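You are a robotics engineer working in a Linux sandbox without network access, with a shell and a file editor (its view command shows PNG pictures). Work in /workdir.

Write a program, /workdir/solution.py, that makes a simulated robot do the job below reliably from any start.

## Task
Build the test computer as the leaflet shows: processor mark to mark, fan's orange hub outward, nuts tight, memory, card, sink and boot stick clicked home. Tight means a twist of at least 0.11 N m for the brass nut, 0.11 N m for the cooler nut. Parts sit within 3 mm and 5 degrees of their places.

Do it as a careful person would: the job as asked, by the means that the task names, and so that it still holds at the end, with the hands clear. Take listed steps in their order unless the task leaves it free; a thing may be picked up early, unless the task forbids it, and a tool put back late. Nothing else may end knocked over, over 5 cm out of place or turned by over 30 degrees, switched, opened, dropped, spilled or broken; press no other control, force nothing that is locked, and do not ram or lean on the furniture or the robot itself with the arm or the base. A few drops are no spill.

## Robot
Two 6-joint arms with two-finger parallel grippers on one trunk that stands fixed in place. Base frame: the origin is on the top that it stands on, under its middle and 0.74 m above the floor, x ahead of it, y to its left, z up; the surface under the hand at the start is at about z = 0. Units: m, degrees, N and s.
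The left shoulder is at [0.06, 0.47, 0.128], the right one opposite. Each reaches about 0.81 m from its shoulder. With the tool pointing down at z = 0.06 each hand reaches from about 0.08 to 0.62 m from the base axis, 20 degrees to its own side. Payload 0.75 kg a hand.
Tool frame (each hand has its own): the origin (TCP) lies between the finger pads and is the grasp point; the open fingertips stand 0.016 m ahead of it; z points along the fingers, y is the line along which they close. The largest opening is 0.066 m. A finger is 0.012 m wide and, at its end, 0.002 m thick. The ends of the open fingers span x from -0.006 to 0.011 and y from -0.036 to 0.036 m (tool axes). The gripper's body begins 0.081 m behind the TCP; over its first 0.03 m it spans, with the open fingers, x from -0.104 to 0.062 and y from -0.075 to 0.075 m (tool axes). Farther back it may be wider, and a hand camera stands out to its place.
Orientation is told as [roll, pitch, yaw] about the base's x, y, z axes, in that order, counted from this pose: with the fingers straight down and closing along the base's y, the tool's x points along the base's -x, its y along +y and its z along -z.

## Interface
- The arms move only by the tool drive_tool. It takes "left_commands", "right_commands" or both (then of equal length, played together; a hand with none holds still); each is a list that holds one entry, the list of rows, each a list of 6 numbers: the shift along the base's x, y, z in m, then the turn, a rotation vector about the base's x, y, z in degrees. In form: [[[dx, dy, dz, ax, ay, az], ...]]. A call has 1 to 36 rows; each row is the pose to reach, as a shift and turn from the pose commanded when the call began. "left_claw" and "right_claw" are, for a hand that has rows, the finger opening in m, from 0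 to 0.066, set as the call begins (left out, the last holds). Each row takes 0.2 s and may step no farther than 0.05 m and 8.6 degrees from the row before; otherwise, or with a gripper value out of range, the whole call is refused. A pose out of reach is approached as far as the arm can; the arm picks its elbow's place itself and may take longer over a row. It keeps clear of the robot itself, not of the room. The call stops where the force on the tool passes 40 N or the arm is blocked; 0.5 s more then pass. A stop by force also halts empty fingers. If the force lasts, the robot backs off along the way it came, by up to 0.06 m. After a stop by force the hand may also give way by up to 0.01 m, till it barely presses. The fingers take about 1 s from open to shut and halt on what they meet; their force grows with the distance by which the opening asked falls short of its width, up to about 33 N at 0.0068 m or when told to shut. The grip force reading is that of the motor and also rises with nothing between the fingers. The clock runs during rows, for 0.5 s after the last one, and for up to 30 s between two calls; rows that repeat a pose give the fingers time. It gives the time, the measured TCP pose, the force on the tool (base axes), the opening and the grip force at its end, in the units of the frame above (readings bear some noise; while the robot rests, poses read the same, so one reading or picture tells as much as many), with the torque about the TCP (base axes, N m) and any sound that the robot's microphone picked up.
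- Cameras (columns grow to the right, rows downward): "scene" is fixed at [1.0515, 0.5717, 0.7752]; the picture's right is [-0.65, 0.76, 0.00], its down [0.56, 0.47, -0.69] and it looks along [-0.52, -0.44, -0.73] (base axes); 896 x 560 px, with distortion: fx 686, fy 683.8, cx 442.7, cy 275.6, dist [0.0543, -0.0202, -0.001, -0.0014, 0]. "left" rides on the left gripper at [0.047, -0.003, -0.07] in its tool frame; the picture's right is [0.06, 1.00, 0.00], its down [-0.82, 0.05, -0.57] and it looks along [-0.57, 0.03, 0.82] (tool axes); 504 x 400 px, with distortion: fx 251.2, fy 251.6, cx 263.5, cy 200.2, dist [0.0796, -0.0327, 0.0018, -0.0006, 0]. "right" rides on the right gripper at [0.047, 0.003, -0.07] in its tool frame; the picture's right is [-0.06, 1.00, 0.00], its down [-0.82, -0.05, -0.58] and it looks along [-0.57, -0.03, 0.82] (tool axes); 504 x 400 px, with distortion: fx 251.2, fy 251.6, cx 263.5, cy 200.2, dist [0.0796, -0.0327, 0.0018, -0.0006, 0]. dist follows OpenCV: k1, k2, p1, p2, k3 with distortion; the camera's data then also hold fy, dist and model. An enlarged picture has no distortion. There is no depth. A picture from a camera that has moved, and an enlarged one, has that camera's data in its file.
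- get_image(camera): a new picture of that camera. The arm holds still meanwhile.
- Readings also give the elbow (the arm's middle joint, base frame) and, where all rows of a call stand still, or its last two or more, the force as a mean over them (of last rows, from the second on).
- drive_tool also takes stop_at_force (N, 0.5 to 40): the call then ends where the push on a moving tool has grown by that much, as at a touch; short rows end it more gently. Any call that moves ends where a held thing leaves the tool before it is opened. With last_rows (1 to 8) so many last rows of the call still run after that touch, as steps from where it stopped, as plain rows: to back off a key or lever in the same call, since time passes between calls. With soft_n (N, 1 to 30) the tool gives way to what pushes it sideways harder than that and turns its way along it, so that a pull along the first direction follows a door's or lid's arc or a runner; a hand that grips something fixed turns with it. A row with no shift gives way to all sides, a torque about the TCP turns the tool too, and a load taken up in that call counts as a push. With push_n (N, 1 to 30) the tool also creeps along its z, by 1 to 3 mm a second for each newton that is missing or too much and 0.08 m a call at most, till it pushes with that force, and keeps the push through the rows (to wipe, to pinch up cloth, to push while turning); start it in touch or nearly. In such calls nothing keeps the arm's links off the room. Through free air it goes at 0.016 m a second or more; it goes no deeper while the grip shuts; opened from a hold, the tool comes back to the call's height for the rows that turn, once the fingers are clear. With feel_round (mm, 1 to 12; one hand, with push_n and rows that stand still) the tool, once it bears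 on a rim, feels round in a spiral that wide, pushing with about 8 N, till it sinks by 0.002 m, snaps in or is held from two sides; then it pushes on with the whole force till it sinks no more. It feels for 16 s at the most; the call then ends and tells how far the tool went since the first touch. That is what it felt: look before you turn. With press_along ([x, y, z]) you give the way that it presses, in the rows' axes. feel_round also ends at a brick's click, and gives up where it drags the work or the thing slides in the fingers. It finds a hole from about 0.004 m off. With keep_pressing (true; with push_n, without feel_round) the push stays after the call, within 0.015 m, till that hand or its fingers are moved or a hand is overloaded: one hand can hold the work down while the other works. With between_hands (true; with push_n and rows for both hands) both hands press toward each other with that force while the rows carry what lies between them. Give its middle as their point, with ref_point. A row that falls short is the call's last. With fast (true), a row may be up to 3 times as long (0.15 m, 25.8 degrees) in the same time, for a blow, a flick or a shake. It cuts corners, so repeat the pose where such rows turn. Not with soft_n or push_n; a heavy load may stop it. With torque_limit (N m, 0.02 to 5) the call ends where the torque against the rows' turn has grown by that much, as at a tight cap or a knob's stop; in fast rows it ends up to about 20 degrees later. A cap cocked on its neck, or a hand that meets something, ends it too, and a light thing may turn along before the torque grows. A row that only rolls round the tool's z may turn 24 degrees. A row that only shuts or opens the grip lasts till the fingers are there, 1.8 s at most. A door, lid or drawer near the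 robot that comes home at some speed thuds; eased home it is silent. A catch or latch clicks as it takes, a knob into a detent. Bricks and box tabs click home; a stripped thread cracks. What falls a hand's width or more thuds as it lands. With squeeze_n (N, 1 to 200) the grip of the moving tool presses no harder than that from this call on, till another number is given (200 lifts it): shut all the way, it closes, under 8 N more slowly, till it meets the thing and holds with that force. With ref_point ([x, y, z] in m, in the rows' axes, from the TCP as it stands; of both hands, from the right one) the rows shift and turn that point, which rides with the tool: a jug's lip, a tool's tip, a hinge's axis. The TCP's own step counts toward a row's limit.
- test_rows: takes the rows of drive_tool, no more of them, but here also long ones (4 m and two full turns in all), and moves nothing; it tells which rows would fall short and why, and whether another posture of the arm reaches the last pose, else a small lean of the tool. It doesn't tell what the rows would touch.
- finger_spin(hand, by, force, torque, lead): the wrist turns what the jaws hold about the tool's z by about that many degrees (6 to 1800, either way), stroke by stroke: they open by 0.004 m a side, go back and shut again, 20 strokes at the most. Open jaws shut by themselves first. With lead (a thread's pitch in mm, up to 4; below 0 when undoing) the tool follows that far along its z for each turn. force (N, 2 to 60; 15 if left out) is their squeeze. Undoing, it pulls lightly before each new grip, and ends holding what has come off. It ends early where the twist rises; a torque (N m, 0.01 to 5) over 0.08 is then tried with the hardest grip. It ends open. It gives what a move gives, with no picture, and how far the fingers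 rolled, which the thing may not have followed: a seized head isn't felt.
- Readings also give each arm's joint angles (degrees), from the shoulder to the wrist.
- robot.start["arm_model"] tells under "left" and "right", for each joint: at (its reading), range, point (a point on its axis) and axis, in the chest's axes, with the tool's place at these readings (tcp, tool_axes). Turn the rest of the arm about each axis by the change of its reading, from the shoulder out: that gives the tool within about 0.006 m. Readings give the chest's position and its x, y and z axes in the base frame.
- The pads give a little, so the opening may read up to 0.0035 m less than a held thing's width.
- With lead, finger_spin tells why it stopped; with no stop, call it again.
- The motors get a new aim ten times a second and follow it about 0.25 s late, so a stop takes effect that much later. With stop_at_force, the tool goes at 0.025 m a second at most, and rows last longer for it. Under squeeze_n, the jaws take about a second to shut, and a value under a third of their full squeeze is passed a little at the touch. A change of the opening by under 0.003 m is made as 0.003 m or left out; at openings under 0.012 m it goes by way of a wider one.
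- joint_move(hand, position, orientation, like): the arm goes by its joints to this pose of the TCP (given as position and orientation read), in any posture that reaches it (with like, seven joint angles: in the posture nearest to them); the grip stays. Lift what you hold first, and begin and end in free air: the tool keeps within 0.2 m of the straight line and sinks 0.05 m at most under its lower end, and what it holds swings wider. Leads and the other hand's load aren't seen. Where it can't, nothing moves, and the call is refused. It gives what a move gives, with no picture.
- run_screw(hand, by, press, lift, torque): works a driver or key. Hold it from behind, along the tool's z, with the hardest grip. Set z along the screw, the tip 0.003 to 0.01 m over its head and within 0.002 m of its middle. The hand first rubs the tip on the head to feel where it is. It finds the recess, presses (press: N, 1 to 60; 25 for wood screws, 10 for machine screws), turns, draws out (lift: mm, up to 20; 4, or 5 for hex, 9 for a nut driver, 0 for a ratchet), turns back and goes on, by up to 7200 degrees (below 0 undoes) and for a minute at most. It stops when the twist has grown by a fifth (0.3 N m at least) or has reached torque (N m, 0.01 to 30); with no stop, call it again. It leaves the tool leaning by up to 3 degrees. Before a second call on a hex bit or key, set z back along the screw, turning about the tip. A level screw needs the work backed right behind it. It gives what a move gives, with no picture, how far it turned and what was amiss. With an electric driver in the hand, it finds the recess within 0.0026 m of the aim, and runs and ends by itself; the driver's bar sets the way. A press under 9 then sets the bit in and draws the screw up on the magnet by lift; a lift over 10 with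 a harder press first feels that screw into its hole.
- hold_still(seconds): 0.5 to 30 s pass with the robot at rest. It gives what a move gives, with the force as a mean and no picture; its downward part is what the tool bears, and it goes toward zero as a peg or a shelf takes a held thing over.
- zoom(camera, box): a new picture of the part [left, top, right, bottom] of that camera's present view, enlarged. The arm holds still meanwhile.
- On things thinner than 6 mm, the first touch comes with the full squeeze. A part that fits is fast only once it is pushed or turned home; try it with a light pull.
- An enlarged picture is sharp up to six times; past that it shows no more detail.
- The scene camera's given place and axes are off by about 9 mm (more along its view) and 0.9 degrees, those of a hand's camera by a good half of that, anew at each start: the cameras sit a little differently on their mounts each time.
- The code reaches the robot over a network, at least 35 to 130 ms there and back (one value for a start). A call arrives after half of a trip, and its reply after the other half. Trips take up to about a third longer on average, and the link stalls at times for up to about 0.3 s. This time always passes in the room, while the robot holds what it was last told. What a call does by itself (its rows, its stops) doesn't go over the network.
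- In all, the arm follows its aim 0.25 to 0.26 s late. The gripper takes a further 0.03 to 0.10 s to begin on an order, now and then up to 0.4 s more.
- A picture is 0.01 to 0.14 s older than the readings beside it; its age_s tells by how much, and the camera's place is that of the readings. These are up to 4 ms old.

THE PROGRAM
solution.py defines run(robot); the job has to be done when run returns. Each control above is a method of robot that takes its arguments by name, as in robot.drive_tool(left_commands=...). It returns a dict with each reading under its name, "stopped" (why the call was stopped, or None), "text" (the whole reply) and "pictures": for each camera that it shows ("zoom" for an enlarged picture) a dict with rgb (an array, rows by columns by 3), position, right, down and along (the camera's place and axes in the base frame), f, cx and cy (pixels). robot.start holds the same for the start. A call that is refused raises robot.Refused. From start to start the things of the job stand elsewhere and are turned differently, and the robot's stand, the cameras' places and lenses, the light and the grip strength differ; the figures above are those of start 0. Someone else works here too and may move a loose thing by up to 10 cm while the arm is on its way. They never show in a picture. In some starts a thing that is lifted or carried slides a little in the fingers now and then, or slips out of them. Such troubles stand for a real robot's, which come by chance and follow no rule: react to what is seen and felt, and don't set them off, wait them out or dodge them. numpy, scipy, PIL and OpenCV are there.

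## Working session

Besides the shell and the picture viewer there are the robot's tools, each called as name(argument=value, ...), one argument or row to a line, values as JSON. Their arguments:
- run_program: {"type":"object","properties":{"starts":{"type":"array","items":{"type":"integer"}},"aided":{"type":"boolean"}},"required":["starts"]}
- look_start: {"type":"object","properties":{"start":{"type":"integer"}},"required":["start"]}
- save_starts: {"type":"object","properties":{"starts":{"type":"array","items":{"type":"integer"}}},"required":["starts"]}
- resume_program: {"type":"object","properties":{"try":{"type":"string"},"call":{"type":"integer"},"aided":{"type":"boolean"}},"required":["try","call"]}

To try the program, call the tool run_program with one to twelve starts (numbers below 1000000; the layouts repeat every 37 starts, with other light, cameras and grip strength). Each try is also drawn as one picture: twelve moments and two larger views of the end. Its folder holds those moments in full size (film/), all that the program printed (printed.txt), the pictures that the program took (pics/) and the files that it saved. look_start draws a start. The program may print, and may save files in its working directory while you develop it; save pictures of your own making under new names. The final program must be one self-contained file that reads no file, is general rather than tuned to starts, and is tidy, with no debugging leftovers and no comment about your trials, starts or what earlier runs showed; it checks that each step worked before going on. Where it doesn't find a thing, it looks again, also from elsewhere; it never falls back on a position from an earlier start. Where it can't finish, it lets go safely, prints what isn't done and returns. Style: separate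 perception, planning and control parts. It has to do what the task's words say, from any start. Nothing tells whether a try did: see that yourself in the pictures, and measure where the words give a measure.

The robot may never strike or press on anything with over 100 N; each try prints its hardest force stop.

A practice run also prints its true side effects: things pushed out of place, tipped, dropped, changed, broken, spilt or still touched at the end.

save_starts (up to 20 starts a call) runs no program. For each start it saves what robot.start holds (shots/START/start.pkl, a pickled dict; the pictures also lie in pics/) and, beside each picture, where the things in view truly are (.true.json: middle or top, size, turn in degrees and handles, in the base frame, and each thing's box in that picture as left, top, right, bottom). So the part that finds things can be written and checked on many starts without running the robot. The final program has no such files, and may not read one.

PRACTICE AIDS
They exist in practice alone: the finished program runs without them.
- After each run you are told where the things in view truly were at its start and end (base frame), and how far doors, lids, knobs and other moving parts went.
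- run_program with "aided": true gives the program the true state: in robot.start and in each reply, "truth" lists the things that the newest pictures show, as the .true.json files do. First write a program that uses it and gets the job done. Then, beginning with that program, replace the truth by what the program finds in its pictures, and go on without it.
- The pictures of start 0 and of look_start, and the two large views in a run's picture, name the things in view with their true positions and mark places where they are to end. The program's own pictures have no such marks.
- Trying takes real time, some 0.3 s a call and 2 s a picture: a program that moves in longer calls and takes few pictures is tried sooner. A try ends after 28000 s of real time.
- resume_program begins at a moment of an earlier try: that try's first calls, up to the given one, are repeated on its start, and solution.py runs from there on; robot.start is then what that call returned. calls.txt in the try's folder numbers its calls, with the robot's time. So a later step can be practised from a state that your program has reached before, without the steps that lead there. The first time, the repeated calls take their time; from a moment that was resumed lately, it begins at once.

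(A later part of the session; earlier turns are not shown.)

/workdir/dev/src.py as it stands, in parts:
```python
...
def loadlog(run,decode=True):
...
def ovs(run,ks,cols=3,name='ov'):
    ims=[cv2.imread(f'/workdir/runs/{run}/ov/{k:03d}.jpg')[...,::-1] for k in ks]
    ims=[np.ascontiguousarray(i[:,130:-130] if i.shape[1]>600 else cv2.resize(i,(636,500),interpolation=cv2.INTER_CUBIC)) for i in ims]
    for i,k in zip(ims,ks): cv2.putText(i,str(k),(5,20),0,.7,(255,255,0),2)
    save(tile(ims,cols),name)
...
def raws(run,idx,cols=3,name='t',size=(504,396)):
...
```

run_program(
  starts=[265,266,259,271,267,262,264,269,421,458,495,532],
)

```text
start 265: the program ran to its end; ended at 437 s after 372 calls; force stops 0; side effects: none; picture: runs/019_start265/film.png
truly, at the start (base frame, m): test frame middle [0.497, -0.02, 0.074], turned 91.0 degrees; main board middle [0.567, -0.339, 0.035], turned 91.0 degrees; coin cell middle [0.639, 0.394, 0.014], turned 91.0 degrees; test processor middle [0.577, 0.216, 0.014], turned 91.0 degrees; contact frame middle [0.501, 0.22, 0.015], turned 91.0 degrees; tower cooler middle [0.402, 0.354, 0.058], turned 91.0 degrees; cooler fan middle [0.404, 0.214, 0.044], turned 91.0 degrees; slim drive middle [0.503, 0.28, 0.054], turned 91.0 degrees; slim drive middle [0.503, 0.32, 0.054], turned 91.0 degrees; brass nut middle [0.678, 0.334, 0.007], turned -174.0 degrees; brass nut middle [0.639, 0.241, 0.011], turned 91.0 degrees; chipset sink middle [0.583, 0.281, 0.013], turned 91.0 degrees; cooler nut middle [0.638, 0.315, 0.011], turned 91.0 degrees; cooler nut middle [0.638, 0.352, 0.011], turned 91.0 degrees; memory stick middle [0.538, 0.361, 0.024], turned 91.0 degrees; memory stick middle [0.537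, 0.399, 0.024], turned 91.0 degrees
truly, at the end (base frame, m): test frame middle [0.472, -0.007, 0.074], turned 91.0 degrees; main board middle [0.472, -0.05, 0.041], turned 91.0 degrees; coin cell middle [0.639, 0.394, 0.014], turned 91.0 degrees; contact frame middle [0.501, 0.22, 0.015], turned 91.0 degrees; tower cooler middle [0.491, -0.051, 0.087], turned 90.0 degrees; cooler fan middle [0.404, 0.214, 0.044], turned 91.0 degrees; slim drive middle [0.503, 0.28, 0.054], turned 91.0 degrees; slim drive middle [0.503, 0.32, 0.054], turned 91.0 degrees; brass nut middle [0.678, 0.334, 0.007], turned -174.0 degrees; brass nut middle [0.639, 0.241, 0.011], turned 91.0 degrees; chipset sink middle [0.583, 0.281, 0.013], turned 91.0 degrees; cooler nut middle [0.638, 0.315, 0.011], turned 91.0 degrees; cooler nut middle [0.638, 0.352, 0.011], turned 91.0 degrees; memory stick middle [0.494, -0.136, 0.048], turned 91.0 degrees; memory stick middle [0.494, -0.154, 0.048], turned 91.0 degrees; video card middle [0.401, -0.34, 0.06], turned 91.0 degrees
not done []

start 266: the program ran to its end; ended at 448 s after 355 calls; force stops 0; side effects: none; picture: runs/019_start266/film.png
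truly, at the start (base frame, m): test frame middle [0.5, -0.01, 0.074], turned 90.0 degrees; main board middle [0.567, -0.33, 0.035], turned 90.0 degrees; coin cell middle [0.647, 0.402, 0.014], turned 90.0 degrees; test processor middle [0.583, 0.225, 0.014], turned 90.0 degrees; contact frame middle [0.507, 0.23, 0.015], turned 90.0 degrees; tower cooler middle [0.41, 0.365, 0.058], turned 90.0 degrees; cooler fan middle [0.41, 0.225, 0.044], turned 90.0 degrees; slim drive middle [0.51, 0.29, 0.054], turned 90.0 degrees; slim drive middle [0.51, 0.33, 0.054], turned 90.0 degrees; brass nut middle [0.645, 0.212, 0.011], turned 90.0 degrees; brass nut middle [0.685, 0.315, 0.007], turned -140.0 degrees; chipset sink middle [0.59, 0.29, 0.013], turned 90.0 degrees; cooler nut middle [0.632, 0.293, 0.011], turned -9.0 degrees; cooler nut middle [0.634, 0.34, 0.011], turned -105.0 degrees; memory stick middle [0.545, 0.371, 0.024], turned 90.0 degrees; memory stick middle [0.545, 0.409, 0.024], turned 90.0 degrees
truly, at the end (base frame, m): test frame middle [0.466, 0.006, 0.074], turned 90.0 degrees; main board middle [0.466, -0.035, 0.041], turned 90.0 degrees; coin cell middle [0.647, 0.402, 0.014], turned 90.0 degrees; test processor middle [0.486, -0.035, 0.031], turned 90.0 degrees; contact frame middle [0.507, 0.23, 0.015], turned 90.0 degrees; tower cooler middle [0.487, -0.034, 0.087], turned 90.0 degrees; cooler fan middle [0.41, 0.225, 0.044], turned 90.0 degrees; slim drive middle [0.51, 0.29, 0.054], turned 90.0 degrees; slim drive middle [0.51, 0.33, 0.054], turned 90.0 degrees; brass nut middle [0.645, 0.212, 0.011], turned 90.0 degrees; brass nut middle [0.685, 0.315, 0.007], turned -140.0 degrees; chipset sink middle [0.59, 0.29, 0.013], turned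 90.0 degrees; cooler nut middle [0.632, 0.293, 0.011], turned -9.0 degrees; cooler nut middle [0.634, 0.34, 0.011], turned -105.0 degrees; memory stick middle [0.488, -0.121, 0.048], turned 90.0 degrees; memory stick middle [0.488, -0.139, 0.048], turned 90.0 degrees
not done []

start 259: the program ran to its end; ended at 470 s after 335 calls; force stops 0; side effects: none; picture: runs/019_start259/film.png
truly, at the start (base frame, m): test frame middle [0.5, 0.04, 0.074], turned 90.0 degrees; main board middle [0.567, -0.28, 0.035], turned 90.0 degrees; coin cell middle [0.647, 0.452, 0.014], turned 90.0 degrees; test processor middle [0.583, 0.275, 0.014], turned 90.0 degrees; contact frame middle [0.507, 0.28, 0.015], turned 90.0 degrees; tower cooler middle [0.41, 0.415, 0.058], turned 90.0 degrees; cooler fan middle [0.282, 0.313, 0.04], turned -158.0 degrees; slim drive middle [0.51, 0.34, 0.054], turned 90.0 degrees; slim drive middle [0.51, 0.38, 0.054], turned 90.0 degrees; brass nut middle [0.645, 0.262, 0.011], turned 90.0 degrees; brass nut middle [0.645, 0.299, 0.011], turned 90.0 degrees; chipset sink middle [0.59, 0.34, 0.013], turned 90.0 degrees; cooler nut middle [0.645, 0.373, 0.011], turned 90.0 degrees; cooler nut middle [0.645, 0.41, 0.011], turned 90.0 degrees; memory stick middle [0.545, 0.421, 0.024], turned 90.0 degrees; memory stick middle [0.545, 0.459, 0.024], turned 90.0 degrees
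truly, at the end (base frame, m): test frame middle [0.467, 0.022, 0.074], turned 93.0 degrees; main board middle [0.469, -0.02, 0.041], turned 93.0 degrees; coin cell middle [0.552, -0.022, 0.037], turned -87.0 degrees; test processor middle [0.583, 0.275, 0.014], turned 90.0 degrees; contact frame middle [0.507, 0.28, 0.015], turned 90.0 degrees; tower cooler middle [0.41, 0.415, 0.058], turned 90.0 degrees; cooler fan middle [0.282, 0.313, 0.04], turned -158.0 degrees; slim drive middle [0.51, 0.34, 0.054], turned 90.0 degrees; slim drive middle [0.51, 0.38, 0.054], turned 90.0 degrees; brass nut middle [0.645, 0.262, 0.011], turned 90.0 degrees; brass nut middle [0.645, 0.299, 0.011], turned 90.0 degrees; chipset sink middle [0.59, 0.34, 0.013], turned 90.0 degrees; cooler nut middle [0.645, 0.373, 0.011], turned 90.0 degrees; cooler nut middle [0.645, 0.41, 0.011], turned 90.0 degrees; memory stick middle [0.494, -0.105, 0.048], turned 92.0 degrees; memory stick middle [0.494, -0.123, 0.048], turned 93.0 degrees
not done [4]

start 271: the program ran to its end; ended at 479 s after 323 calls; force stops 0; side effects: none; picture: runs/019_start271/film.png
truly, at the start (base frame, m): test frame middle [0.5, 0.04, 0.074], turned 90.0 degrees; main board middle [0.567, -0.28, 0.035], turned 90.0 degrees; coin cell middle [0.647, 0.452, 0.014], turned 90.0 degrees; test processor middle [0.583, 0.275, 0.014], turned 90.0 degrees; contact frame middle [0.507, 0.28, 0.015], turned 90.0 degrees; tower cooler middle [0.41, 0.415, 0.058], turned 90.0 degrees; cooler fan middle [0.41, 0.275, 0.044], turned 90.0 degrees; slim drive middle [0.51, 0.34, 0.054], turned 90.0 degrees; slim drive middle [0.51, 0.38, 0.054], turned 90.0 degrees; brass nut middle [0.645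, 0.262, 0.011], turned 90.0 degrees; brass nut middle [0.645, 0.299, 0.011], turned 90.0 degrees; chipset sink middle [0.59, 0.34, 0.013], turned 90.0 degrees; cooler nut middle [0.632, 0.51, 0.007], turned -66.0 degrees; cooler nut middle [0.645, 0.41, 0.011], turned 90.0 degrees; memory stick middle [0.545, 0.421, 0.024], turned 90.0 degrees; memory stick middle [0.545, 0.459, 0.024], turned 90.0 degrees
truly, at the end (base frame, m): test frame middle [0.469, 0.02, 0.074], turned 93.0 degrees; main board middle [0.471, -0.021, 0.041], turned 93.0 degrees; coin cell middle [0.647, 0.452, 0.014], turned 90.0 degrees; test processor middle [0.49, -0.021, 0.031], turned 94.0 degrees; contact frame middle [0.507, 0.28, 0.015], turned 90.0 degrees; tower cooler middle [0.49, -0.019, 0.087], turned 93.0 degrees; cooler fan middle [0.492, -0.053, 0.1], turned 93.0 degrees; slim drive middle [0.51, 0.34, 0.054], turned 90.0 degrees; slim drive middle [0.51, 0.38, 0.054], turned 90.0 degrees; brass nut middle [0.645, 0.262, 0.011], turned 90.0 degrees; brass nut middle [0.645, 0.299, 0.011], turned 90.0 degrees; chipset sink middle [0.59, 0.34, 0.013], turned 90.0 degrees; cooler nut middle [0.632, 0.51, 0.007], turned -66.0 degrees; cooler nut middle [0.645, 0.41, 0.011], turned 90.0 degrees; memory stick middle [0.496, -0.106, 0.049], turned 93.0 degrees; memory stick middle [0.545, 0.459, 0.024], turned 90.0 degrees
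not done [11, 12]

start 267: the program ran to its end; ended at 454 s after 381 calls; force stops 0; side effects: none; picture: runs/019_start267/film.png
truly, at the start (base frame, m): test frame middle [0.45, 0.04, 0.074], turned 90.0 degrees; main board middle [0.517, -0.28, 0.035], turned 90.0 degrees; coin cell middle [0.597, 0.452, 0.014], turned 90.0 degrees; test processor middle [0.533, 0.275, 0.014], turned 90.0 degrees; contact frame middle [0.457, 0.28, 0.015], turned 90.0 degrees; tower cooler middle [0.36, 0.415, 0.058], turned 90.0 degrees; cooler fan middle [0.196, 0.311, 0.04], turned -44.0 degrees; slim drive middle [0.46, 0.34, 0.054], turned 90.0 degrees; slim drive middle [0.46, 0.38, 0.054], turned 90.0 degrees; brass nut middle [0.524, 0.547, 0.007], turned 76.0 degrees; brass nut middle [0.595, 0.299, 0.011], turned 90.0 degrees; chipset sink middle [0.378, 0.323, 0.013], turned -168.0 degrees; cooler nut middle [0.635, 0.459, 0.007], turned -64.0 degrees; cooler nut middle [0.595, 0.41, 0.011], turned 90.0 degrees; memory stick middle [0.495, 0.421, 0.024], turned 90.0 degrees; memory stick middle [0.495, 0.459, 0.024], turned 90.0 degrees
truly, at the end (base frame, m): test frame middle [0.415, 0.023, 0.074], turned 92.0 degrees; main board middle [0.417, -0.02, 0.041], turned 92.0 degrees; coin cell middle [0.597, 0.452, 0.014], turned 90.0 degrees; test processor middle [0.533, 0.275, 0.014], turned 90.0 degrees; contact frame middle [0.457, 0.28, 0.015], turned 90.0 degrees; tower cooler middle [0.36, 0.415, 0.058], turned 90.0 degrees; cooler fan middle [0.196, 0.311, 0.04], turned -44.0 degrees; slim drive middle [0.46, 0.34, 0.054], turned 90.0 degrees; slim drive middle [0.46, 0.38, 0.054], turned 90.0 degrees; brass nut middle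 [0.524, 0.547, 0.007], turned 76.0 degrees; brass nut middle [0.595, 0.299, 0.011], turned 90.0 degrees; chipset sink middle [0.378, 0.323, 0.013], turned -168.0 degrees; cooler nut middle [0.635, 0.459, 0.007], turned -64.0 degrees; cooler nut middle [0.595, 0.41, 0.011], turned 90.0 degrees; memory stick middle [0.441, -0.105, 0.048], turned 92.0 degrees; memory stick middle [0.442, -0.123, 0.048], turned 93.0 degrees
not done []

start 262: the program ran to its end; ended at 470 s after 394 calls; force stops 0; side effects: none; picture: runs/019_start262/film.png
truly, at the start (base frame, m): test frame middle [0.45, -0.06, 0.074], turned 90.0 degrees; main board middle [0.517, -0.38, 0.035], turned 90.0 degrees; coin cell middle [0.597, 0.352, 0.014], turned 90.0 degrees; test processor middle [0.533, 0.175, 0.014], turned 90.0 degrees; contact frame middle [0.457, 0.18, 0.015], turned 90.0 degrees; tower cooler middle [0.35, 0.273, 0.058], turned -106.0 degrees; cooler fan middle [0.36, 0.175, 0.044], turned 90.0 degrees; slim drive middle [0.46, 0.24, 0.054], turned 90.0 degrees; slim drive middle [0.46, 0.28, 0.054], turned 90.0 degrees; brass nut middle [0.595, 0.162, 0.011], turned 90.0 degrees; brass nut middle [0.604, 0.394, 0.007], turned 137.0 degrees; chipset sink middle [0.54, 0.24, 0.013], turned 90.0 degrees; cooler nut middle [0.595, 0.273, 0.011], turned 90.0 degrees; cooler nut middle [0.341, 0.373, 0.011], turned -49.0 degrees; memory stick middle [0.495, 0.321, 0.024], turned 90.0 degrees; memory stick middle [0.495, 0.359, 0.024], turned 90.0 degrees
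truly, at the end (base frame, m): test frame middle [0.418, -0.045, 0.074], turned 91.0 degrees; main board middle [0.419, -0.086, 0.041], turned 91.0 degrees; coin cell middle [0.502, -0.09, 0.037], turned -89.0 degrees; test processor middle [0.533, 0.175, 0.014], turned 90.0 degrees; contact frame middle [0.457, 0.18, 0.015], turned 90.0 degrees; tower cooler middle [0.35, 0.273, 0.058], turned -106.0 degrees; cooler fan middle [0.36, 0.175, 0.044], turned 90.0 degrees; slim drive middle [0.46, 0.24, 0.054], turned 90.0 degrees; slim drive middle [0.46, 0.28, 0.054], turned 90.0 degrees; brass nut middle [0.595, 0.162, 0.011], turned 90.0 degrees; brass nut middle [0.604, 0.394, 0.007], turned 137.0 degrees; chipset sink middle [0.497, -0.04, 0.036], turned 91.0 degrees; cooler nut middle [0.595, 0.273, 0.011], turned 90.0 degrees; cooler nut middle [0.341, 0.373, 0.011], turned -48.0 degrees; memory stick middle [0.441, -0.172, 0.048], turned 91.0 degrees; memory stick middle [0.441, -0.19, 0.048], turned 91.0 degrees
not done []

start 264: the program ran to its end; ended at 480 s after 226 calls; force stops 0; side effects: none; picture: runs/019_start264/film.png
truly, at the start (base frame, m): test frame middle [0.45, -0.06, 0.074], turned 90.0 degrees; main board middle [0.517, -0.38, 0.035], turned 90.0 degrees; coin cell middle [0.597, 0.352, 0.014], turned 90.0 degrees; test processor middle [0.533, 0.175, 0.014], turned 90.0 degrees; contact frame middle [0.457, 0.18, 0.015], turned 90.0 degrees; tower cooler middle [0.36, 0.315, 0.058], turned 90.0 degrees; cooler fan middle [0.207, 0.217, 0.04], turned -56.0 degrees; slim drive middle [0.46, 0.24, 0.054], turned 90.0 degrees; slim drive middle [0.46, 0.28, 0.054], turned 90.0 degrees; brass nut middle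 [0.595, 0.162, 0.011], turned 90.0 degrees; brass nut middle [0.595, 0.199, 0.011], turned 90.0 degrees; chipset sink middle [0.54, 0.24, 0.013], turned 90.0 degrees; cooler nut middle [0.595, 0.273, 0.011], turned 90.0 degrees; cooler nut middle [0.595, 0.31, 0.011], turned 90.0 degrees; memory stick middle [0.495, 0.321, 0.024], turned 90.0 degrees; memory stick middle [0.495, 0.359, 0.024], turned 90.0 degrees
truly, at the end (base frame, m): test frame middle [0.412, -0.04, 0.074], turned 90.0 degrees; main board middle [0.411, -0.082, 0.041], turned 90.0 degrees; coin cell middle [0.597, 0.352, 0.014], turned 90.0 degrees; test processor middle [0.431, -0.082, 0.031], turned 90.0 degrees; contact frame middle [0.457, 0.18, 0.015], turned 90.0 degrees; tower cooler middle [0.36, 0.315, 0.058], turned 90.0 degrees; cooler fan middle [0.207, 0.217, 0.04], turned -56.0 degrees; slim drive middle [0.46, 0.24, 0.054], turned 90.0 degrees; slim drive middle [0.46, 0.28, 0.054], turned 90.0 degrees; brass nut middle [0.595, 0.162, 0.011], turned 90.0 degrees; brass nut middle [0.595, 0.199, 0.011], turned 90.0 degrees; chipset sink middle [0.54, 0.24, 0.013], turned 90.0 degrees; cooler nut middle [0.595, 0.273, 0.011], turned 90.0 degrees; cooler nut middle [0.595, 0.31, 0.011], turned 90.0 degrees; memory stick middle [0.495, 0.321, 0.024], turned 90.0 degrees; memory stick middle [0.495, 0.359, 0.024], turned 90.0 degrees
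not done [5, 7, 11, 12]

start 269: the program ran to its end; ended at 375 s after 299 calls; force stops 0; side effects: none; picture: runs/019_start269/film.png
truly, at the start (base frame, m): test frame middle [0.4, -0.06, 0.074], turned 90.0 degrees; main board middle [0.467, -0.38, 0.035], turned 90.0 degrees; coin cell middle [0.547, 0.352, 0.014], turned 90.0 degrees; test processor middle [0.483, 0.175, 0.014], turned 90.0 degrees; contact frame middle [0.407, 0.18, 0.015], turned 90.0 degrees; tower cooler middle [0.31, 0.315, 0.058], turned 90.0 degrees; cooler fan middle [0.31, 0.175, 0.044], turned 90.0 degrees; slim drive middle [0.41, 0.24, 0.054], turned 90.0 degrees; slim drive middle [0.41, 0.28, 0.054], turned 90.0 degrees; brass nut middle [0.545, 0.162, 0.011], turned 90.0 degrees; brass nut middle [0.545, 0.199, 0.011], turned 90.0 degrees; chipset sink middle [0.49, 0.24, 0.013], turned 90.0 degrees; cooler nut middle [0.53, 0.277, 0.011], turned 94.0 degrees; cooler nut middle [0.545, 0.31, 0.011], turned 90.0 degrees; memory stick middle [0.445, 0.321, 0.024], turned 90.0 degrees; memory stick middle [0.445, 0.359, 0.024], turned 90.0 degrees
truly, at the end (base frame, m): test frame middle [0.4, -0.06, 0.074], turned 90.0 degrees; main board middle [0.399, -0.103, 0.041], turned 90.0 degrees; coin cell middle [0.482, -0.108, 0.037], turned -89.0 degrees; test processor middle [0.483, 0.175, 0.014], turned 90.0 degrees; contact frame middle [0.407, 0.18, 0.015], turned 90.0 degrees; tower cooler middle [0.31, 0.315, 0.058], turned 90.0 degrees; cooler fan middle [0.31, 0.175, 0.044], turned 90.0 degrees; slim drive middle [0.41, 0.24, 0.054], turned 90.0 degrees; slim drive middle [0.41, 0.28, 0.054], turned 90.0 degrees; brass nut middle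 [0.545, 0.162, 0.011], turned 90.0 degrees; brass nut middle [0.545, 0.199, 0.011], turned 90.0 degrees; chipset sink middle [0.49, 0.24, 0.013], turned 90.0 degrees; cooler nut middle [0.53, 0.277, 0.011], turned 94.0 degrees; cooler nut middle [0.545, 0.31, 0.011], turned 90.0 degrees; memory stick middle [0.42, -0.189, 0.048], turned 90.0 degrees; memory stick middle [0.42, -0.207, 0.048], turned 90.0 degrees
not done []

start 421: the program ran to its end; ended at 52 s after 34 calls; force stops 0; side effects: none; picture: runs/019_start421/film.png
truly, at the start (base frame, m): test frame middle [0.45, -0.06, 0.074], turned 90.0 degrees; main board middle [0.517, -0.38, 0.035], turned 90.0 degrees; coin cell middle [0.597, 0.352, 0.014], turned 90.0 degrees; test processor middle [0.533, 0.175, 0.014], turned 90.0 degrees; contact frame middle [0.457, 0.18, 0.015], turned 90.0 degrees; tower cooler middle [0.36, 0.315, 0.058], turned 90.0 degrees; cooler fan middle [0.36, 0.175, 0.044], turned 90.0 degrees; slim drive middle [0.46, 0.24, 0.054], turned 90.0 degrees; slim drive middle [0.46, 0.28, 0.054], turned 90.0 degrees; brass nut middle [0.595, 0.162, 0.011], turned 90.0 degrees; brass nut middle [0.595, 0.199, 0.011], turned 90.0 degrees; chipset sink middle [0.54, 0.24, 0.013], turned 90.0 degrees; cooler nut middle [0.483, 0.384, 0.012], turned 90.0 degrees; cooler nut middle [0.587, 0.252, 0.011], turned 120.0 degrees; memory stick middle [0.495, 0.321, 0.024], turned 90.0 degrees; memory stick middle [0.495, 0.359, 0.024], turned 90.0 degrees
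truly, at the end (base frame, m): test frame middle [0.45, -0.06, 0.074], turned 90.0 degrees; main board middle [0.517, -0.38, 0.035], turned 90.0 degrees; coin cell middle [0.597, 0.352, 0.014], turned 90.0 degrees; test processor middle [0.533, 0.175, 0.014], turned 90.0 degrees; contact frame middle [0.457, 0.18, 0.015], turned 90.0 degrees; tower cooler middle [0.36, 0.315, 0.058], turned 90.0 degrees; cooler fan middle [0.36, 0.175, 0.044], turned 90.0 degrees; slim drive middle [0.46, 0.24, 0.054], turned 90.0 degrees; slim drive middle [0.46, 0.28, 0.054], turned 90.0 degrees; brass nut middle [0.595, 0.162, 0.011], turned 90.0 degrees; brass nut middle [0.595, 0.199, 0.011], turned 90.0 degrees; chipset sink middle [0.54, 0.24, 0.013], turned 90.0 degrees; cooler nut middle [0.483, 0.384, 0.012], turned 90.0 degrees; cooler nut middle [0.587, 0.252, 0.011], turned 120.0 degrees; memory stick middle [0.495, 0.321, 0.024], turned 90.0 degrees; memory stick middle [0.495, 0.359, 0.024], turned 90.0 degrees

start 458: the program ran to its end; ended at 49 s after 32 calls; force stops 0; side effects: none; picture: runs/019_start458/film.png
truly, at the start (base frame, m): test frame middle [0.45, -0.06, 0.074], turned 90.0 degrees; main board middle [0.517, -0.38, 0.035], turned 90.0 degrees; coin cell middle [0.597, 0.352, 0.014], turned 90.0 degrees; test processor middle [0.533, 0.175, 0.014], turned 90.0 degrees; contact frame middle [0.457, 0.18, 0.015], turned 90.0 degrees; tower cooler middle [0.36, 0.315, 0.058], turned 90.0 degrees; cooler fan middle [0.36, 0.175, 0.044], turned 90.0 degrees; slim drive middle [0.46, 0.24, 0.054], turned 90.0 degrees; slim drive middle [0.46, 0.28, 0.054], turned 90.0 degrees; brass nut middle [0.595, 0.162, 0.011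], turned 90.0 degrees; brass nut middle [0.595, 0.199, 0.011], turned 90.0 degrees; chipset sink middle [0.54, 0.24, 0.013], turned 90.0 degrees; cooler nut middle [0.483, 0.384, 0.012], turned 90.0 degrees; cooler nut middle [0.587, 0.252, 0.011], turned 120.0 degrees; memory stick middle [0.495, 0.321, 0.024], turned 90.0 degrees; memory stick middle [0.495, 0.359, 0.024], turned 90.0 degrees
truly, at the end (base frame, m): test frame middle [0.45, -0.06, 0.074], turned 90.0 degrees; main board middle [0.517, -0.38, 0.035], turned 90.0 degrees; coin cell middle [0.597, 0.352, 0.014], turned 90.0 degrees; test processor middle [0.533, 0.175, 0.014], turned 90.0 degrees; contact frame middle [0.457, 0.18, 0.015], turned 90.0 degrees; tower cooler middle [0.36, 0.315, 0.058], turned 90.0 degrees; cooler fan middle [0.36, 0.175, 0.044], turned 90.0 degrees; slim drive middle [0.46, 0.24, 0.054], turned 90.0 degrees; slim drive middle [0.46, 0.28, 0.054], turned 90.0 degrees; brass nut middle [0.595, 0.162, 0.011], turned 90.0 degrees; brass nut middle [0.595, 0.199, 0.011], turned 90.0 degrees; chipset sink middle [0.54, 0.24, 0.013], turned 90.0 degrees; cooler nut middle [0.483, 0.384, 0.012], turned 90.0 degrees; cooler nut middle [0.587, 0.252, 0.011], turned 120.0 degrees; memory stick middle [0.495, 0.321, 0.024], turned 90.0 degrees; memory stick middle [0.495, 0.359, 0.024], turned 90.0 degrees

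start 495: the program ran to its end; ended at 52 s after 32 calls; force stops 0; side effects: none; picture: runs/019_start495/film.png
truly, at the start (base frame, m): test frame middle [0.45, -0.06, 0.074], turned 90.0 degrees; main board middle [0.517, -0.38, 0.035], turned 90.0 degrees; coin cell middle [0.597, 0.352, 0.014], turned 90.0 degrees; test processor middle [0.533, 0.175, 0.014], turned 90.0 degrees; contact frame middle [0.457, 0.18, 0.015], turned 90.0 degrees; tower cooler middle [0.36, 0.315, 0.058], turned 90.0 degrees; cooler fan middle [0.36, 0.175, 0.044], turned 90.0 degrees; slim drive middle [0.46, 0.24, 0.054], turned 90.0 degrees; slim drive middle [0.46, 0.28, 0.054], turned 90.0 degrees; brass nut middle [0.595, 0.162, 0.011], turned 90.0 degrees; brass nut middle [0.595, 0.199, 0.011], turned 90.0 degrees; chipset sink middle [0.54, 0.24, 0.013], turned 90.0 degrees; cooler nut middle [0.483, 0.384, 0.012], turned 90.0 degrees; cooler nut middle [0.587, 0.252, 0.011], turned 120.0 degrees; memory stick middle [0.495, 0.321, 0.024], turned 90.0 degrees; memory stick middle [0.495, 0.359, 0.024], turned 90.0 degrees
truly, at the end (base frame, m): test frame middle [0.45, -0.06, 0.074], turned 90.0 degrees; main board middle [0.517, -0.38, 0.035], turned 90.0 degrees; coin cell middle [0.597, 0.352, 0.014], turned 90.0 degrees; test processor middle [0.533, 0.175, 0.014], turned 90.0 degrees; contact frame middle [0.457, 0.18, 0.015], turned 90.0 degrees; tower cooler middle [0.36, 0.315, 0.058], turned 90.0 degrees; cooler fan middle [0.36, 0.175, 0.044], turned 90.0 degrees; slim drive middle [0.46, 0.24, 0.054], turned 90.0 degrees; slim drive middle [0.46, 0.28, 0.054], turned 90.0 degrees; brass nut middle [0.595, 0.162, 0.011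], turned 90.0 degrees; brass nut middle [0.595, 0.199, 0.011], turned 90.0 degrees; chipset sink middle [0.54, 0.24, 0.013], turned 90.0 degrees; cooler nut middle [0.483, 0.384, 0.012], turned 90.0 degrees; cooler nut middle [0.587, 0.252, 0.011], turned 120.0 degrees; memory stick middle [0.495, 0.321, 0.024], turned 90.0 degrees; memory stick middle [0.495, 0.359, 0.024], turned 90.0 degrees

start 532: the program ran to its end; ended at 53 s after 34 calls; force stops 0; side effects: none; picture: runs/019_start532/film.png
truly, at the start (base frame, m): test frame middle [0.45, -0.06, 0.074], turned 90.0 degrees; main board middle [0.517, -0.38, 0.035], turned 90.0 degrees; coin cell middle [0.597, 0.352, 0.014], turned 90.0 degrees; test processor middle [0.533, 0.175, 0.014], turned 90.0 degrees; contact frame middle [0.457, 0.18, 0.015], turned 90.0 degrees; tower cooler middle [0.36, 0.315, 0.058], turned 90.0 degrees; cooler fan middle [0.36, 0.175, 0.044], turned 90.0 degrees; slim drive middle [0.46, 0.24, 0.054], turned 90.0 degrees; slim drive middle [0.46, 0.28, 0.054], turned 90.0 degrees; brass nut middle [0.595, 0.162, 0.011], turned 90.0 degrees; brass nut middle [0.595, 0.199, 0.011], turned 90.0 degrees; chipset sink middle [0.54, 0.24, 0.013], turned 90.0 degrees; cooler nut middle [0.483, 0.384, 0.012], turned 90.0 degrees; cooler nut middle [0.587, 0.252, 0.011], turned 120.0 degrees; memory stick middle [0.495, 0.321, 0.024], turned 90.0 degrees; memory stick middle [0.495, 0.359, 0.024], turned 90.0 degrees
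truly, at the end (base frame, m): test frame middle [0.45, -0.06, 0.074], turned 90.0 degrees; main board middle [0.517, -0.38, 0.035], turned 90.0 degrees; coin cell middle [0.597, 0.352, 0.014], turned 90.0 degrees; test processor middle [0.533, 0.175, 0.014], turned 90.0 degrees; contact frame middle [0.457, 0.18, 0.015], turned 90.0 degrees; tower cooler middle [0.36, 0.315, 0.058], turned 90.0 degrees; cooler fan middle [0.36, 0.175, 0.044], turned 90.0 degrees; slim drive middle [0.46, 0.24, 0.054], turned 90.0 degrees; slim drive middle [0.46, 0.28, 0.054], turned 90.0 degrees; brass nut middle [0.595, 0.162, 0.011], turned 90.0 degrees; brass nut middle [0.595, 0.199, 0.011], turned 90.0 degrees; chipset sink middle [0.54, 0.24, 0.013], turned 90.0 degrees; cooler nut middle [0.483, 0.384, 0.012], turned 90.0 degrees; cooler nut middle [0.587, 0.252, 0.011], turned 120.0 degrees; memory stick middle [0.495, 0.321, 0.024], turned 90.0 degrees; memory stick middle [0.495, 0.359, 0.024], turned 90.0 degrees
```

```bash
cd /workdir; tail -4 runs/019_start421/log.txt | cut -c1-200; for s in 265 266 259 271 267 262 269; do echo == $s; ./lg 019_start$s | grep -E "===== 1[12]|STUCK|snap|TROUBLE|enter [1-9]|REVIEW mem|meet [2-9]|BLOCKED|TIME" | cut -c1-110| tr '\n' ';'; echo; done; ./lg 019_start264 | cut -c1-170 | tail -42
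```

```text
  File "/workdir/src/g_planning.py", line 431, in best_stance
    raise Trouble("no room for the hand")
src.Trouble: no room for the hand

== 265
[190 219] ===== 11 memory stick;[213 254] meet 3.77 25.5 [ 3.01 5.39 -1.31] [ 5.38 -8.01 0.28];[270 308] REVIEW memory stick [T, T] True 0.7 1.52 [ 0.4 0.3 0.8 0.3 -0.6 0. ];[280 326] TEXT heard: snap;[282 328] ===== 12 memory stick;[354 409] REVIEW memory stick [T, T] True 0.7 2.55 [ 1. 0.7 2. 0.2 -0.4 -0.1];[369 430] TEXT heard: snap;
== 266
[170 212] BLOCKED [-0.01 -0.48 -2.31] [4.41 3.19 1. ];[202 244] ===== 11 memory stick;[265 325] REVIEW memory stick [T, T] True 0.7 0.62 [-0.3 -0.3 0.4 -0.5 0.2 0.1];[274 342] TEXT heard: snap;[276 344] ===== 12 memory stick;[337 419] REVIEW memory stick [T, T] True 0.7 0.39 [-0.3 -0.4 0.2 -0.4 0.1 0. ];[352 442] TEXT heard: snap;
== 259
[92 126] ===== 11 memory stick;[103 145] TROUBLE Dropped('it slipped out of the left hand') ;[132 224] meet 8.06 26.1 [4.21 8.1 1.79] [ 4.19 -7.1 0.5 ];[136 227] meet 2.79 26.1 [3.21 6.1 1. ] [ 4.19 -7.1 0.5 ];[185 277] REVIEW memory stick [T, T] True 0.7 0.41 [ 0.2 0.1 0.2 0. -0.2 -0.2];[194 287] TEXT heard: snap;[196 289] ===== 12 memory stick;[254 366] REVIEW memory stick [T, T] True 0.7 0.71 [ 0.1 0.1 0.4 -0.3 -0.3 -0.1];[265 385] TEXT heard: snap;[305 439] STUCK [ 0.3 0.4 1.6 -0.2 0.1 -0.1];[316 448] STUCK [-0. -0.3 2.2 0. -0.2 0.6];[333 470] TIME UP;
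== 271
[202 303] enter 1 1.05;[257 382] ===== 11 memory stick;[322 469] REVIEW memory stick [T, T] True 0.7 0.66 [-0. -0.4 0.3 -0.2 0.3 -0.2];[323 479] TIME UP;
== 267
[89 125] ===== 11 memory stick;[98 142] BLOCKED [-1.15 -0.61 -2.49] [10.7 -1.44 -2.39];[115 161] meet 2.13 26.1 [-1.6 -1.09 1.2 ] [ 4.47 -8.81 2.52];[157 205] STUCK [ 0.2 0.5 0.6 -0.4 -1.2 0.1];[188 230] REVIEW memory stick [T, T] True 0.7 0.78 [ 0.1 0.3 0.4 0.3 -0.3 0. ];[200 250] TEXT heard: snap;[202 252] ===== 12 memory stick;[273 335] REVIEW memory stick [T, T] True 0.7 0.47 [-0.3 -0.1 0.3 -0.1 -0.2 0.2];[286 355] TEXT heard: snap;[330 399] enter 1 1.02;[344 411] TEXT heard: snap;[377 447] TEXT heard: snap;
== 262
[79 127] ===== 11 memory stick;[143 200] STUCK [-0.6 0.6 5.1 0.7 -1.2 -0.1];[184 232] REVIEW memory stick [T, T] True 0.7 1.69 [ 0.3 0.4 1.3 0.3 -0.3 -0. ];[199 248] TEXT heard: snap;[201 250] ===== 12 memory stick;[271 327] REVIEW memory stick [T, T] True 0.7 2.38 [ 0.6 0.4 2. 0. -0.4 0.1];[278 335] TEXT heard: snap;[327 402] TEXT heard: snap;[350 433] meet 2.76 21.7 [ 5.62 4.88 -0.8 ] [ 5.98 -4.92 -0. ];[361 439] meet 2.07 21.7 [ 5.11 3.58 -2.6 ] [ 5.98 -4.92 -0. ];
== 269
[56 68] ===== 11 memory stick;[115 143] REVIEW memory stick [T, T] True 0.7 0.32 [ 0.3 -0.2 0.2 -0.1 0.1 0.3];[124 155] TEXT heard: snap;[126 157] ===== 12 memory stick;[190 234] REVIEW memory stick [T, T] True 0.7 0.65 [-0. 0.3 0.4 -0.3 0.2 -0.1];[203 247] TEXT heard: snap;[295 368] TEXT heard: snap;
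[36 61] SURVEY [('brass nut', array([145.3, 258.6, 4. , 0. , 0.1, 5.4])), ('brass nut', array([145.3, 295.7, 4. , 0. , 0.1, 6.5])), ('brass nut', array([145.4, 221.5, 3.7
[57 85] frame [-38.8 20.5 -0. -0. -0. 0.3]
[57 85] ===== 0 main board
[57 85] ROUTE main board [('r', 2, 15), ('r', 2, 15)] False
[66 103] grip main board 44.1 44.5 33.2
[68 104] taken [ 0.42 -0.12 -9. ] 44.1 [-0.2 -0. -0. 0.2 0.7 -0.1]
[78 114] enter 0 0.97
[85 120] REVIEW main board [T, T] True 0.0 -0.1 [-0.2 -0.5 -0.1 0. 0. -0.1]
[85 120] ===== 5 processor
[86 120] twins processor scene [544.91 -6.56 -2.56 21.44] 546
[86 120] ROUTE processor [('l', 2, 15), ('l', 4, 15), ('r', 3, 30), ('r', 3, 30)] False
[94 142] grip processor 32.9 35.0 32.6
[96 143] taken [ 0.1 -0.31 -4. ] 32.9 [-0.1 0.1 0.2 -1.2 1.1 -0.4]
[103 152] ROUTE processor [('r', 3, 30), ('r', 3, 30)] False
[112 168] grip processor 36.0 35.0 33.2
[114 169] taken [ 0.71 1.09 -4.9 ] 34.7 [ 0. -0.7 -0.2 -0.7 0. -0.5]
[124 178] enter 0 0.6
[135 186] REVIEW processor [T, T] False 0.0 1.7 [-0.1 -0.2 0.8 2.1 -0.5 0.2]
[146 203] REVIEW processor [T, T] False 0.0 1.69 [ 0.2 0.1 0.9 2.1 0.3 -0.4]
processor: the processor isn't home
[146 203] TROUBLE Trouble("the processor isn't home") 
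[156 230] locate processor 5 0.78 -0.88 3 [-19.3 -22. 28.3 0.1 0.1 -0.3]
[170 269] locate processor 5 0.78 -0.98 3 [-19.4 -22. 28.3 0.1 0.1 -0.3]
[186 324] locate processor 5 0.82 -1.14 3 [-19.1 -21.6 28.6 0.2 -0. -0.2]
[196 358] locate processor 5 0.78 -0.9 3 [-19.3 -21.9 28.3 0.1 0.1 -0.2]
[210 406] locate processor 5 0.78 -0.92 3 [-19.3 -21.9 28.3 0.2 0.1 -0.2]
[225 467] locate processor 5 0.78 -1.06 3 [-19.2 -21.9 28.3 0.1 0.1 -0.3]
[226 480] TIME UP
time up
[226 480] RSS 488 cpu 225.63
```

```bash
cd /workdir; grep -E '^\[(12[4-9]|13[0-5]|14[3-6]|15[0-6]) ' runs/019_start264/log.txt | tr -s ' ' | cut -c1-140 | grep -v guess; sed -n '/^class Clues/,/^class Relief/p' src/c_vision.py
```

```text
[124 178] enter 0 0.6
[125 179] lower -1.0 2 [0. 0.] 0.0 [ 0.1 0.2 0.2 0.2 0.1 -0.5] [-4.52 -2.77 5.6 ]
[126 180] lower -1.28 3 [ 1.3 -0. ] 1.0 [ 0.4 0.5 0.2 0.2 0.1 -0.3] [-8.23 -5.06 7.7 ]
[127 180] lower -1.28 3 [-1.3 0. ] 1.0 [ 0.1 0.4 0.2 0.2 0.1 -0. ] [-2.02 -3.18 5.2 ]
[128 181] lower -1.28 3 [0. 1.3] 1.0 [ 0.1 0.5 0.2 0.3 0.1 -0. ] [-5.13 -6.17 7.71]
[129 182] lower -1.27 3 [-0. -1.3] 1.0 [ 0.1 0.6 0.2 0.2 0.1 -0.1] [3.51 3.4 3.8 ]
[130 183] lower -0.5 4 [0. 0.] 1.5 [-0.1 -0.2 0.2 -0.2 0.1 -0.1] [-1.81 -1.59 0.9 ]
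[134 186] #64 right main board: ok s=0.72 n=368 z=1.1 [-0.2 0.3 0. ] [ 0.1 0. -0.2]
[134 186] #65 right processor: ok s=0.89 n=443 z=1.2 [-0.1 -0.3 0.9] [ 1.4 -0.8 0.1]
[135 186] #66 scene main board: ok s=0.75 n=536 z=0.7 [-0.2 -0.1 -0. ] [-0. 0. -0.]
[135 186] #67 scene processor: ok s=0.52 n=410 z=1.9 [-0.1 0.1 -0.1] [0.6 0.3 0.1]
[135 186] REVIEW processor [np.True_, np.True_] False 0.0 1.7 [-0.1 -0.2 0.8 2.1 -0.5 0.2]
[145 203] #70 right main board: ok s=0.70 n=254 z=0.6 [ 0.1 0.1 -0.3] [-0. -0. 0.]
[145 203] #71 right processor: ok s=0.82 n=293 z=1.4 [ 0.1 -0.1 1.1] [ 1.7 0.5 -0.2]
[146 203] #72 scene main board: ok s=0.76 n=521 z=0.5 [-0.2 -0.1 -0. ] [-0. -0. -0.1]
[146 203] #73 scene processor: ok s=0.56 n=411 z=1.9 [ 0.2 0.1 -0.3] [ 0.4 -0.2 -0.2]
[146 203] REVIEW processor [np.True_, np.True_] False 0.0 1.69 [ 0.2 0.1 0.9 2.1 0.3 -0.4]
[146 203] TROUBLE Trouble("the processor isn't home") 
[150 213] #75 scene trays: ok s=0.69 n=507 z=0.6 [-0. -0. 0.] [ 0. -0. -0.]
[151 213] #76 scene processor: ok s=0.84 n=405 z=1.0 [-0.5 -0.8 -0.3] [ 3.1 -0.1 -0.5]
[152 213] #77 scene trays: ok s=0.62 n=403 z=1.1 [ 0. 0.1 -0.1] [ 0. -0. -0.]
[152 213] #78 scene frame: ok s=0.73 n=574 z=1.2 [-0.1 0.5 -0.1] [ 0. 0. -0.1]
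[154 225] #79 right trays: NO s=0.00 n=0 z=0.0 [0. 0. 0.] [0. 0. 0.]
[154 225] #80 right frame: ok s=0.70 n=478 z=0.7 [ 0.5 -0.1 -0. ] [-0.1 0. -0.1]
[156 230] #81 right trays: ok s=0.85 n=29 z=0.1 [ 0. -0.1 0.1] [-0. -0. -0.]
[156 230] #82 right frame: ok s=0.72 n=513 z=0.6 [0.5 0.1 0.1] [-0. -0.1 0.1]
[156 230] locate processor 5 0.78 -0.88 3 [-19.3 -22. 28.3 0.1 0.1 -0.3]
class Clues:
    """What a view shows beyond the bodies that are known to be in it."""
    STEP = 3

    def __init__(self, view, bodies):
        self.view, self.bodies, self._favours = view, bodies, {}
        self.tones = view.tones(1.0)[::self.STEP, ::self.STEP]
        size = self.tones.shape[:2]
        self.pixels = np.indices(size)[::-1].reshape(2, -1).T * float(self.STEP)
        hits = cast(view, self.pixels, bodies)
        met = np.isfinite(hits.depth)
        misses = self.tones.reshape(-1, 3) - tone(hits.shaded())
        self.balance = np.median(misses[met], axis=0) if met.any() else np.zeros(3)
        model = np.c_[tone(hits.shaded()) + self.balance, np.full((len(met), 2), (0.4, 0.12))]
        surfaces = np.unique(hits.colour @ [1, 256, 65536] + 0.5 * (hits.normal[:, 2] > 0.7), return_inverse=True)[1]
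        for surface in np.flatnonzero(np.bincount(surfaces) > 300):
            chosen = surfaces == surface
            usual = np.median(misses[chosen], axis=0)
            rest = misses[chosen] - usual
            model[chosen, :3] += usual - self.balance
            model[chosen, 3] = 0.05 + 1.5 * np.median(np.abs(rest.mean(axis=1)))
            model[chosen, 4] = 0.035 + 1.5 * np.median(rest.std(axis=1))
        model = model.reshape(*size, 5).astype(np.float32)
        shifted = (np.roll(model, way, (0, 1)) for way in ((0, 0), (1, 0), (-1, 0), (0, 1), (0, -1)))
        self.known = np.max([likeness(self.tones, each[..., :3], each[..., 3], each[..., 4]) for each in shifted], axis=0)
        self.known[~met.reshape(size)] = 4
        self.depth = hits.depth.reshape(size)

    def explain(self, body):
        """Leave what a body shows to it alone."""
        depth = cast(self.view, self.pixels, [body]).depth.reshape(self.depth.shape)
        self.known[depth < self.depth + MM] = np.inf
        self.depth, self._favours = np.minimum(self.depth, depth), {}

    def suits(self, tones, colours):
        expected = tone(0.88 * np.asarray(colours))
        return likeness(tones, expected + self.balance, 0.33, 0.045 + 0.4 * expected.std(axis=-1))

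    def favour(self, colour):
        """How much better each pixel suits a colour, with or without glare, than what is known to be there."""
        if colour not in self._favours:
            glaring = 0.25 * np.array(colour) + 200 if colour in SHINY else np.array(colour) + 35
            suits = np.maximum(self.suits(self.tones, colour), self.suits(self.tones, glaring) - 0.5)
            self._favours[colour] = np.clip(suits - self.known, -2.5, 2.5)
        return self._favours[colour]

    def _cells(self, pixels):
        column, row = np.moveaxis(np.round(np.clip(pixels, 0, self.view.size - self.STEP) / self.STEP).astype(int), -1, 0)
        return row, column

    def stirred(self, shape, points, width):
        """Those of some points round which, within a width, a shape's colours show, the most distinct patches first."""
        pixels, depth = self.view.project(points)
        favour = np.max([self.favour(colour) for colour in set(map(tuple, shape.colours))], axis=0)
        sums = cv2.integral((favour > 0.5).astype(np.uint8))

        def share(half):
            reach = (half * self.view.f / np.maximum(depth, 0.05))[:, None]
            (top, left), (bottom, right) = self._cells(pixels - reach), self._cells(pixels + reach)
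            return (sums[bottom, right] - sums[top, right] - sums[bottom, left] + sums[top, left]) / (2 * reach[:, 0] / self.STEP) ** 2

        inner = share(0.5 * width)
        chosen = np.flatnonzero((depth > NEAR) & (inner > 0.12))
        return chosen[np.argsort((share(1.5 * width) - inner)[chosen])]

    def contest(self, shape, places):
        """How well each of some poses of a shape suits the view, summed over the pixels where their colours differ."""
        hits = [cast(self.view, self.pixels, [(shape, place)]) for place in places]
        colours = np.array([hit.colour for hit in hits])
        telling = np.all([hit.depth < self.depth.ravel() for hit in hits], axis=0) & (np.ptp(colours, axis=0).max(axis=1) > 50)
        suits = self.suits(self.tones.reshape(-1, 3)[telling], colours[:, telling])
        return np.clip(suits - suits.mean(axis=0), -1, 1).sum(axis=1), telling.sum()

    def score(self, shape, axes, positions, contrast=0.0):
        """How well the view bears out a shape with these axes at each of some positions, and nothing like it round it.
        With contrast it counts for the shape if what is round it is quite unlike it."""
        points, normals, owners = shape.patches
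        facing = np.maximum(unit(self.view.pose[:3, 3] - positions) @ (normals @ axes.T).T, 0)
        shown = facing.max(axis=0) > 0.1
        pixels, depth = self.view.project(positions[:, None] + points[shown] @ axes.T)
        cells = self._cells(pixels)
        weights = facing[:, shown] * (self.view.inside(pixels) & (depth > NEAR) & (depth < self.depth[cells] + 4 * MM))
        colours, which = np.unique(shape.colours[owners[shown]], axis=0, return_inverse=True)
        favours = np.array([self.favour(tuple(colour)) for colour in colours])
        scores = (favours[(which.ravel(), *cells)] * weights).sum(axis=1) / np.sqrt(weights.sum(axis=1) * facing.sum(axis=1) + 1e-6)
        good = np.flatnonzero(scores > 0.2)
        if len(good):
            ways = np.array([rot(Z * turn)[0, :2] for turn in np.arange(0, 360, 22.5) * DEG])
            rim = np.take_along_axis(pixels[good], (pixels[good] @ ways.T).argmax(axis=1)[..., None], axis=1)
            ring = rim + ways * (2 * self.STEP + 0.08 * np.ptp(rim, axis=1).max(axis=1))[:, None, None]
            around = favours.max(axis=0)[self._cells(ring)]
            scores[good] -= np.maximum(around, 0).mean(axis=1) * np.minimum(scores[good] / 2, 1)
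            scores[good] += contrast * np.clip(-around, 0, 1.5).mean(axis=1)
        return scores


class Relief:
```

```bash
cd /workdir; cat > /tmp/a.py <<'E'
from src import *
ovs('019_start264',[65,67,71,76],2,'t')
L=loadlog('019_start264',False)
raws(L,[134,152,154,156],2,'u',size=(636,500))
a=cv2.imread('pics/t.png');b=cv2.imread('pics/u.png'); cv2.imwrite('pics/t.png',np.hstack([a[:1000],b])[:, :] if a.shape[0]>=1000 else a)
cv2.imwrite('pics/t.png',cv2.resize(cv2.imread('pics/t.png'),None,fx=.75,fy=.75,interpolation=cv2.INTER_AREA))
E
./py /tmp/a.py; sed -n '/^def fit_in_all/,/^def /p' src/c_vision.py; grep -n "SHINY\|^PALE\|GREEN =\|PALE" src/*.py | cut -c1-220
```

```text
def fit_in_all(sights, shape, place, prior):
    """Fit a shape in several views in turn, twice over."""
    def fit_in(sight, doubt, effort):
        centre = carry(place, (shape.low + shape.high) / 2)
        return fit(sight.view, tracer(sight.view, [(shape, place)], sight.bodies), centre, doubt + spread(0.7, 0.3), effort)

    for doubt, effort in ((prior, 2), (prior / 4, 1)):
        for sight in sights:
            found = fit_in(sight, doubt, effort)
            if found.count >= 25 and found.support > 0.35:
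                place = found.change @ place
                doubt = np.linalg.inv(np.linalg.inv(doubt) + np.linalg.solve(np.eye(6) + found.information @ spread(1, 1.5),
                                                                             found.information))
    fits = [fit_in(sight, spread(0.3, 0.3), 1) for sight in sights]
    note("all", dd(at(), place), [(round(found.support, 2), found.count) for found in fits]) if DEBUG else None
    weights = np.sqrt([found.count for found in fits]) + 1e-6
    colours = [sight.score(shape, place[:3, :3], place[None, :3, 3])[0] for sight in sights]
    return Sighting(place, doubt, np.average([found.support for found in fits], weights=weights),
                    np.average(colours, weights=weights), sum(found.count >= 25 and found.support > 0.42 for found in fits))


def likeness(tones, expected, light, hue):
src/b_models.py:5:BLUE, DARK_BLUE, TEAL, GREEN = (50, 125, 190), (65, 100, 160), (40, 150, 150), (60, 125, 85)
src/b_models.py:6:WHITE, PALE, STEEL, ALLOY = (225, 225, 225), (205, 205, 203), (185, 185, 185), (170, 172, 177)
src/b_models.py:11:SHINY = (BRASS, COPPER, STEEL)
src/b_models.py:131:                  box(about(0, 16.45), about(0, 16.45), (1.25, 4.65), PALE),
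src/b_models.py:140:    solids = [box((-40, 40), (-20, 20), (30, 105.5), (120, 120, 120)), box((-40, 40), (-20, 20), (105.5, 106.1), PALE),
src/b_models.py:142:              box((-9.1, 9.1), (-61, 61), (8, 11), PALE)]
src/b_models.py:180:    labels = [box((-28, 28), about(4.85 * side, 0.03), (38.7, 89), PALE) for side in (1, -1)]
src/c_vision.py:442:            glaring = 0.25 * np.array(colour) + 200 if colour in SHINY else np.array(colour) + 35
```

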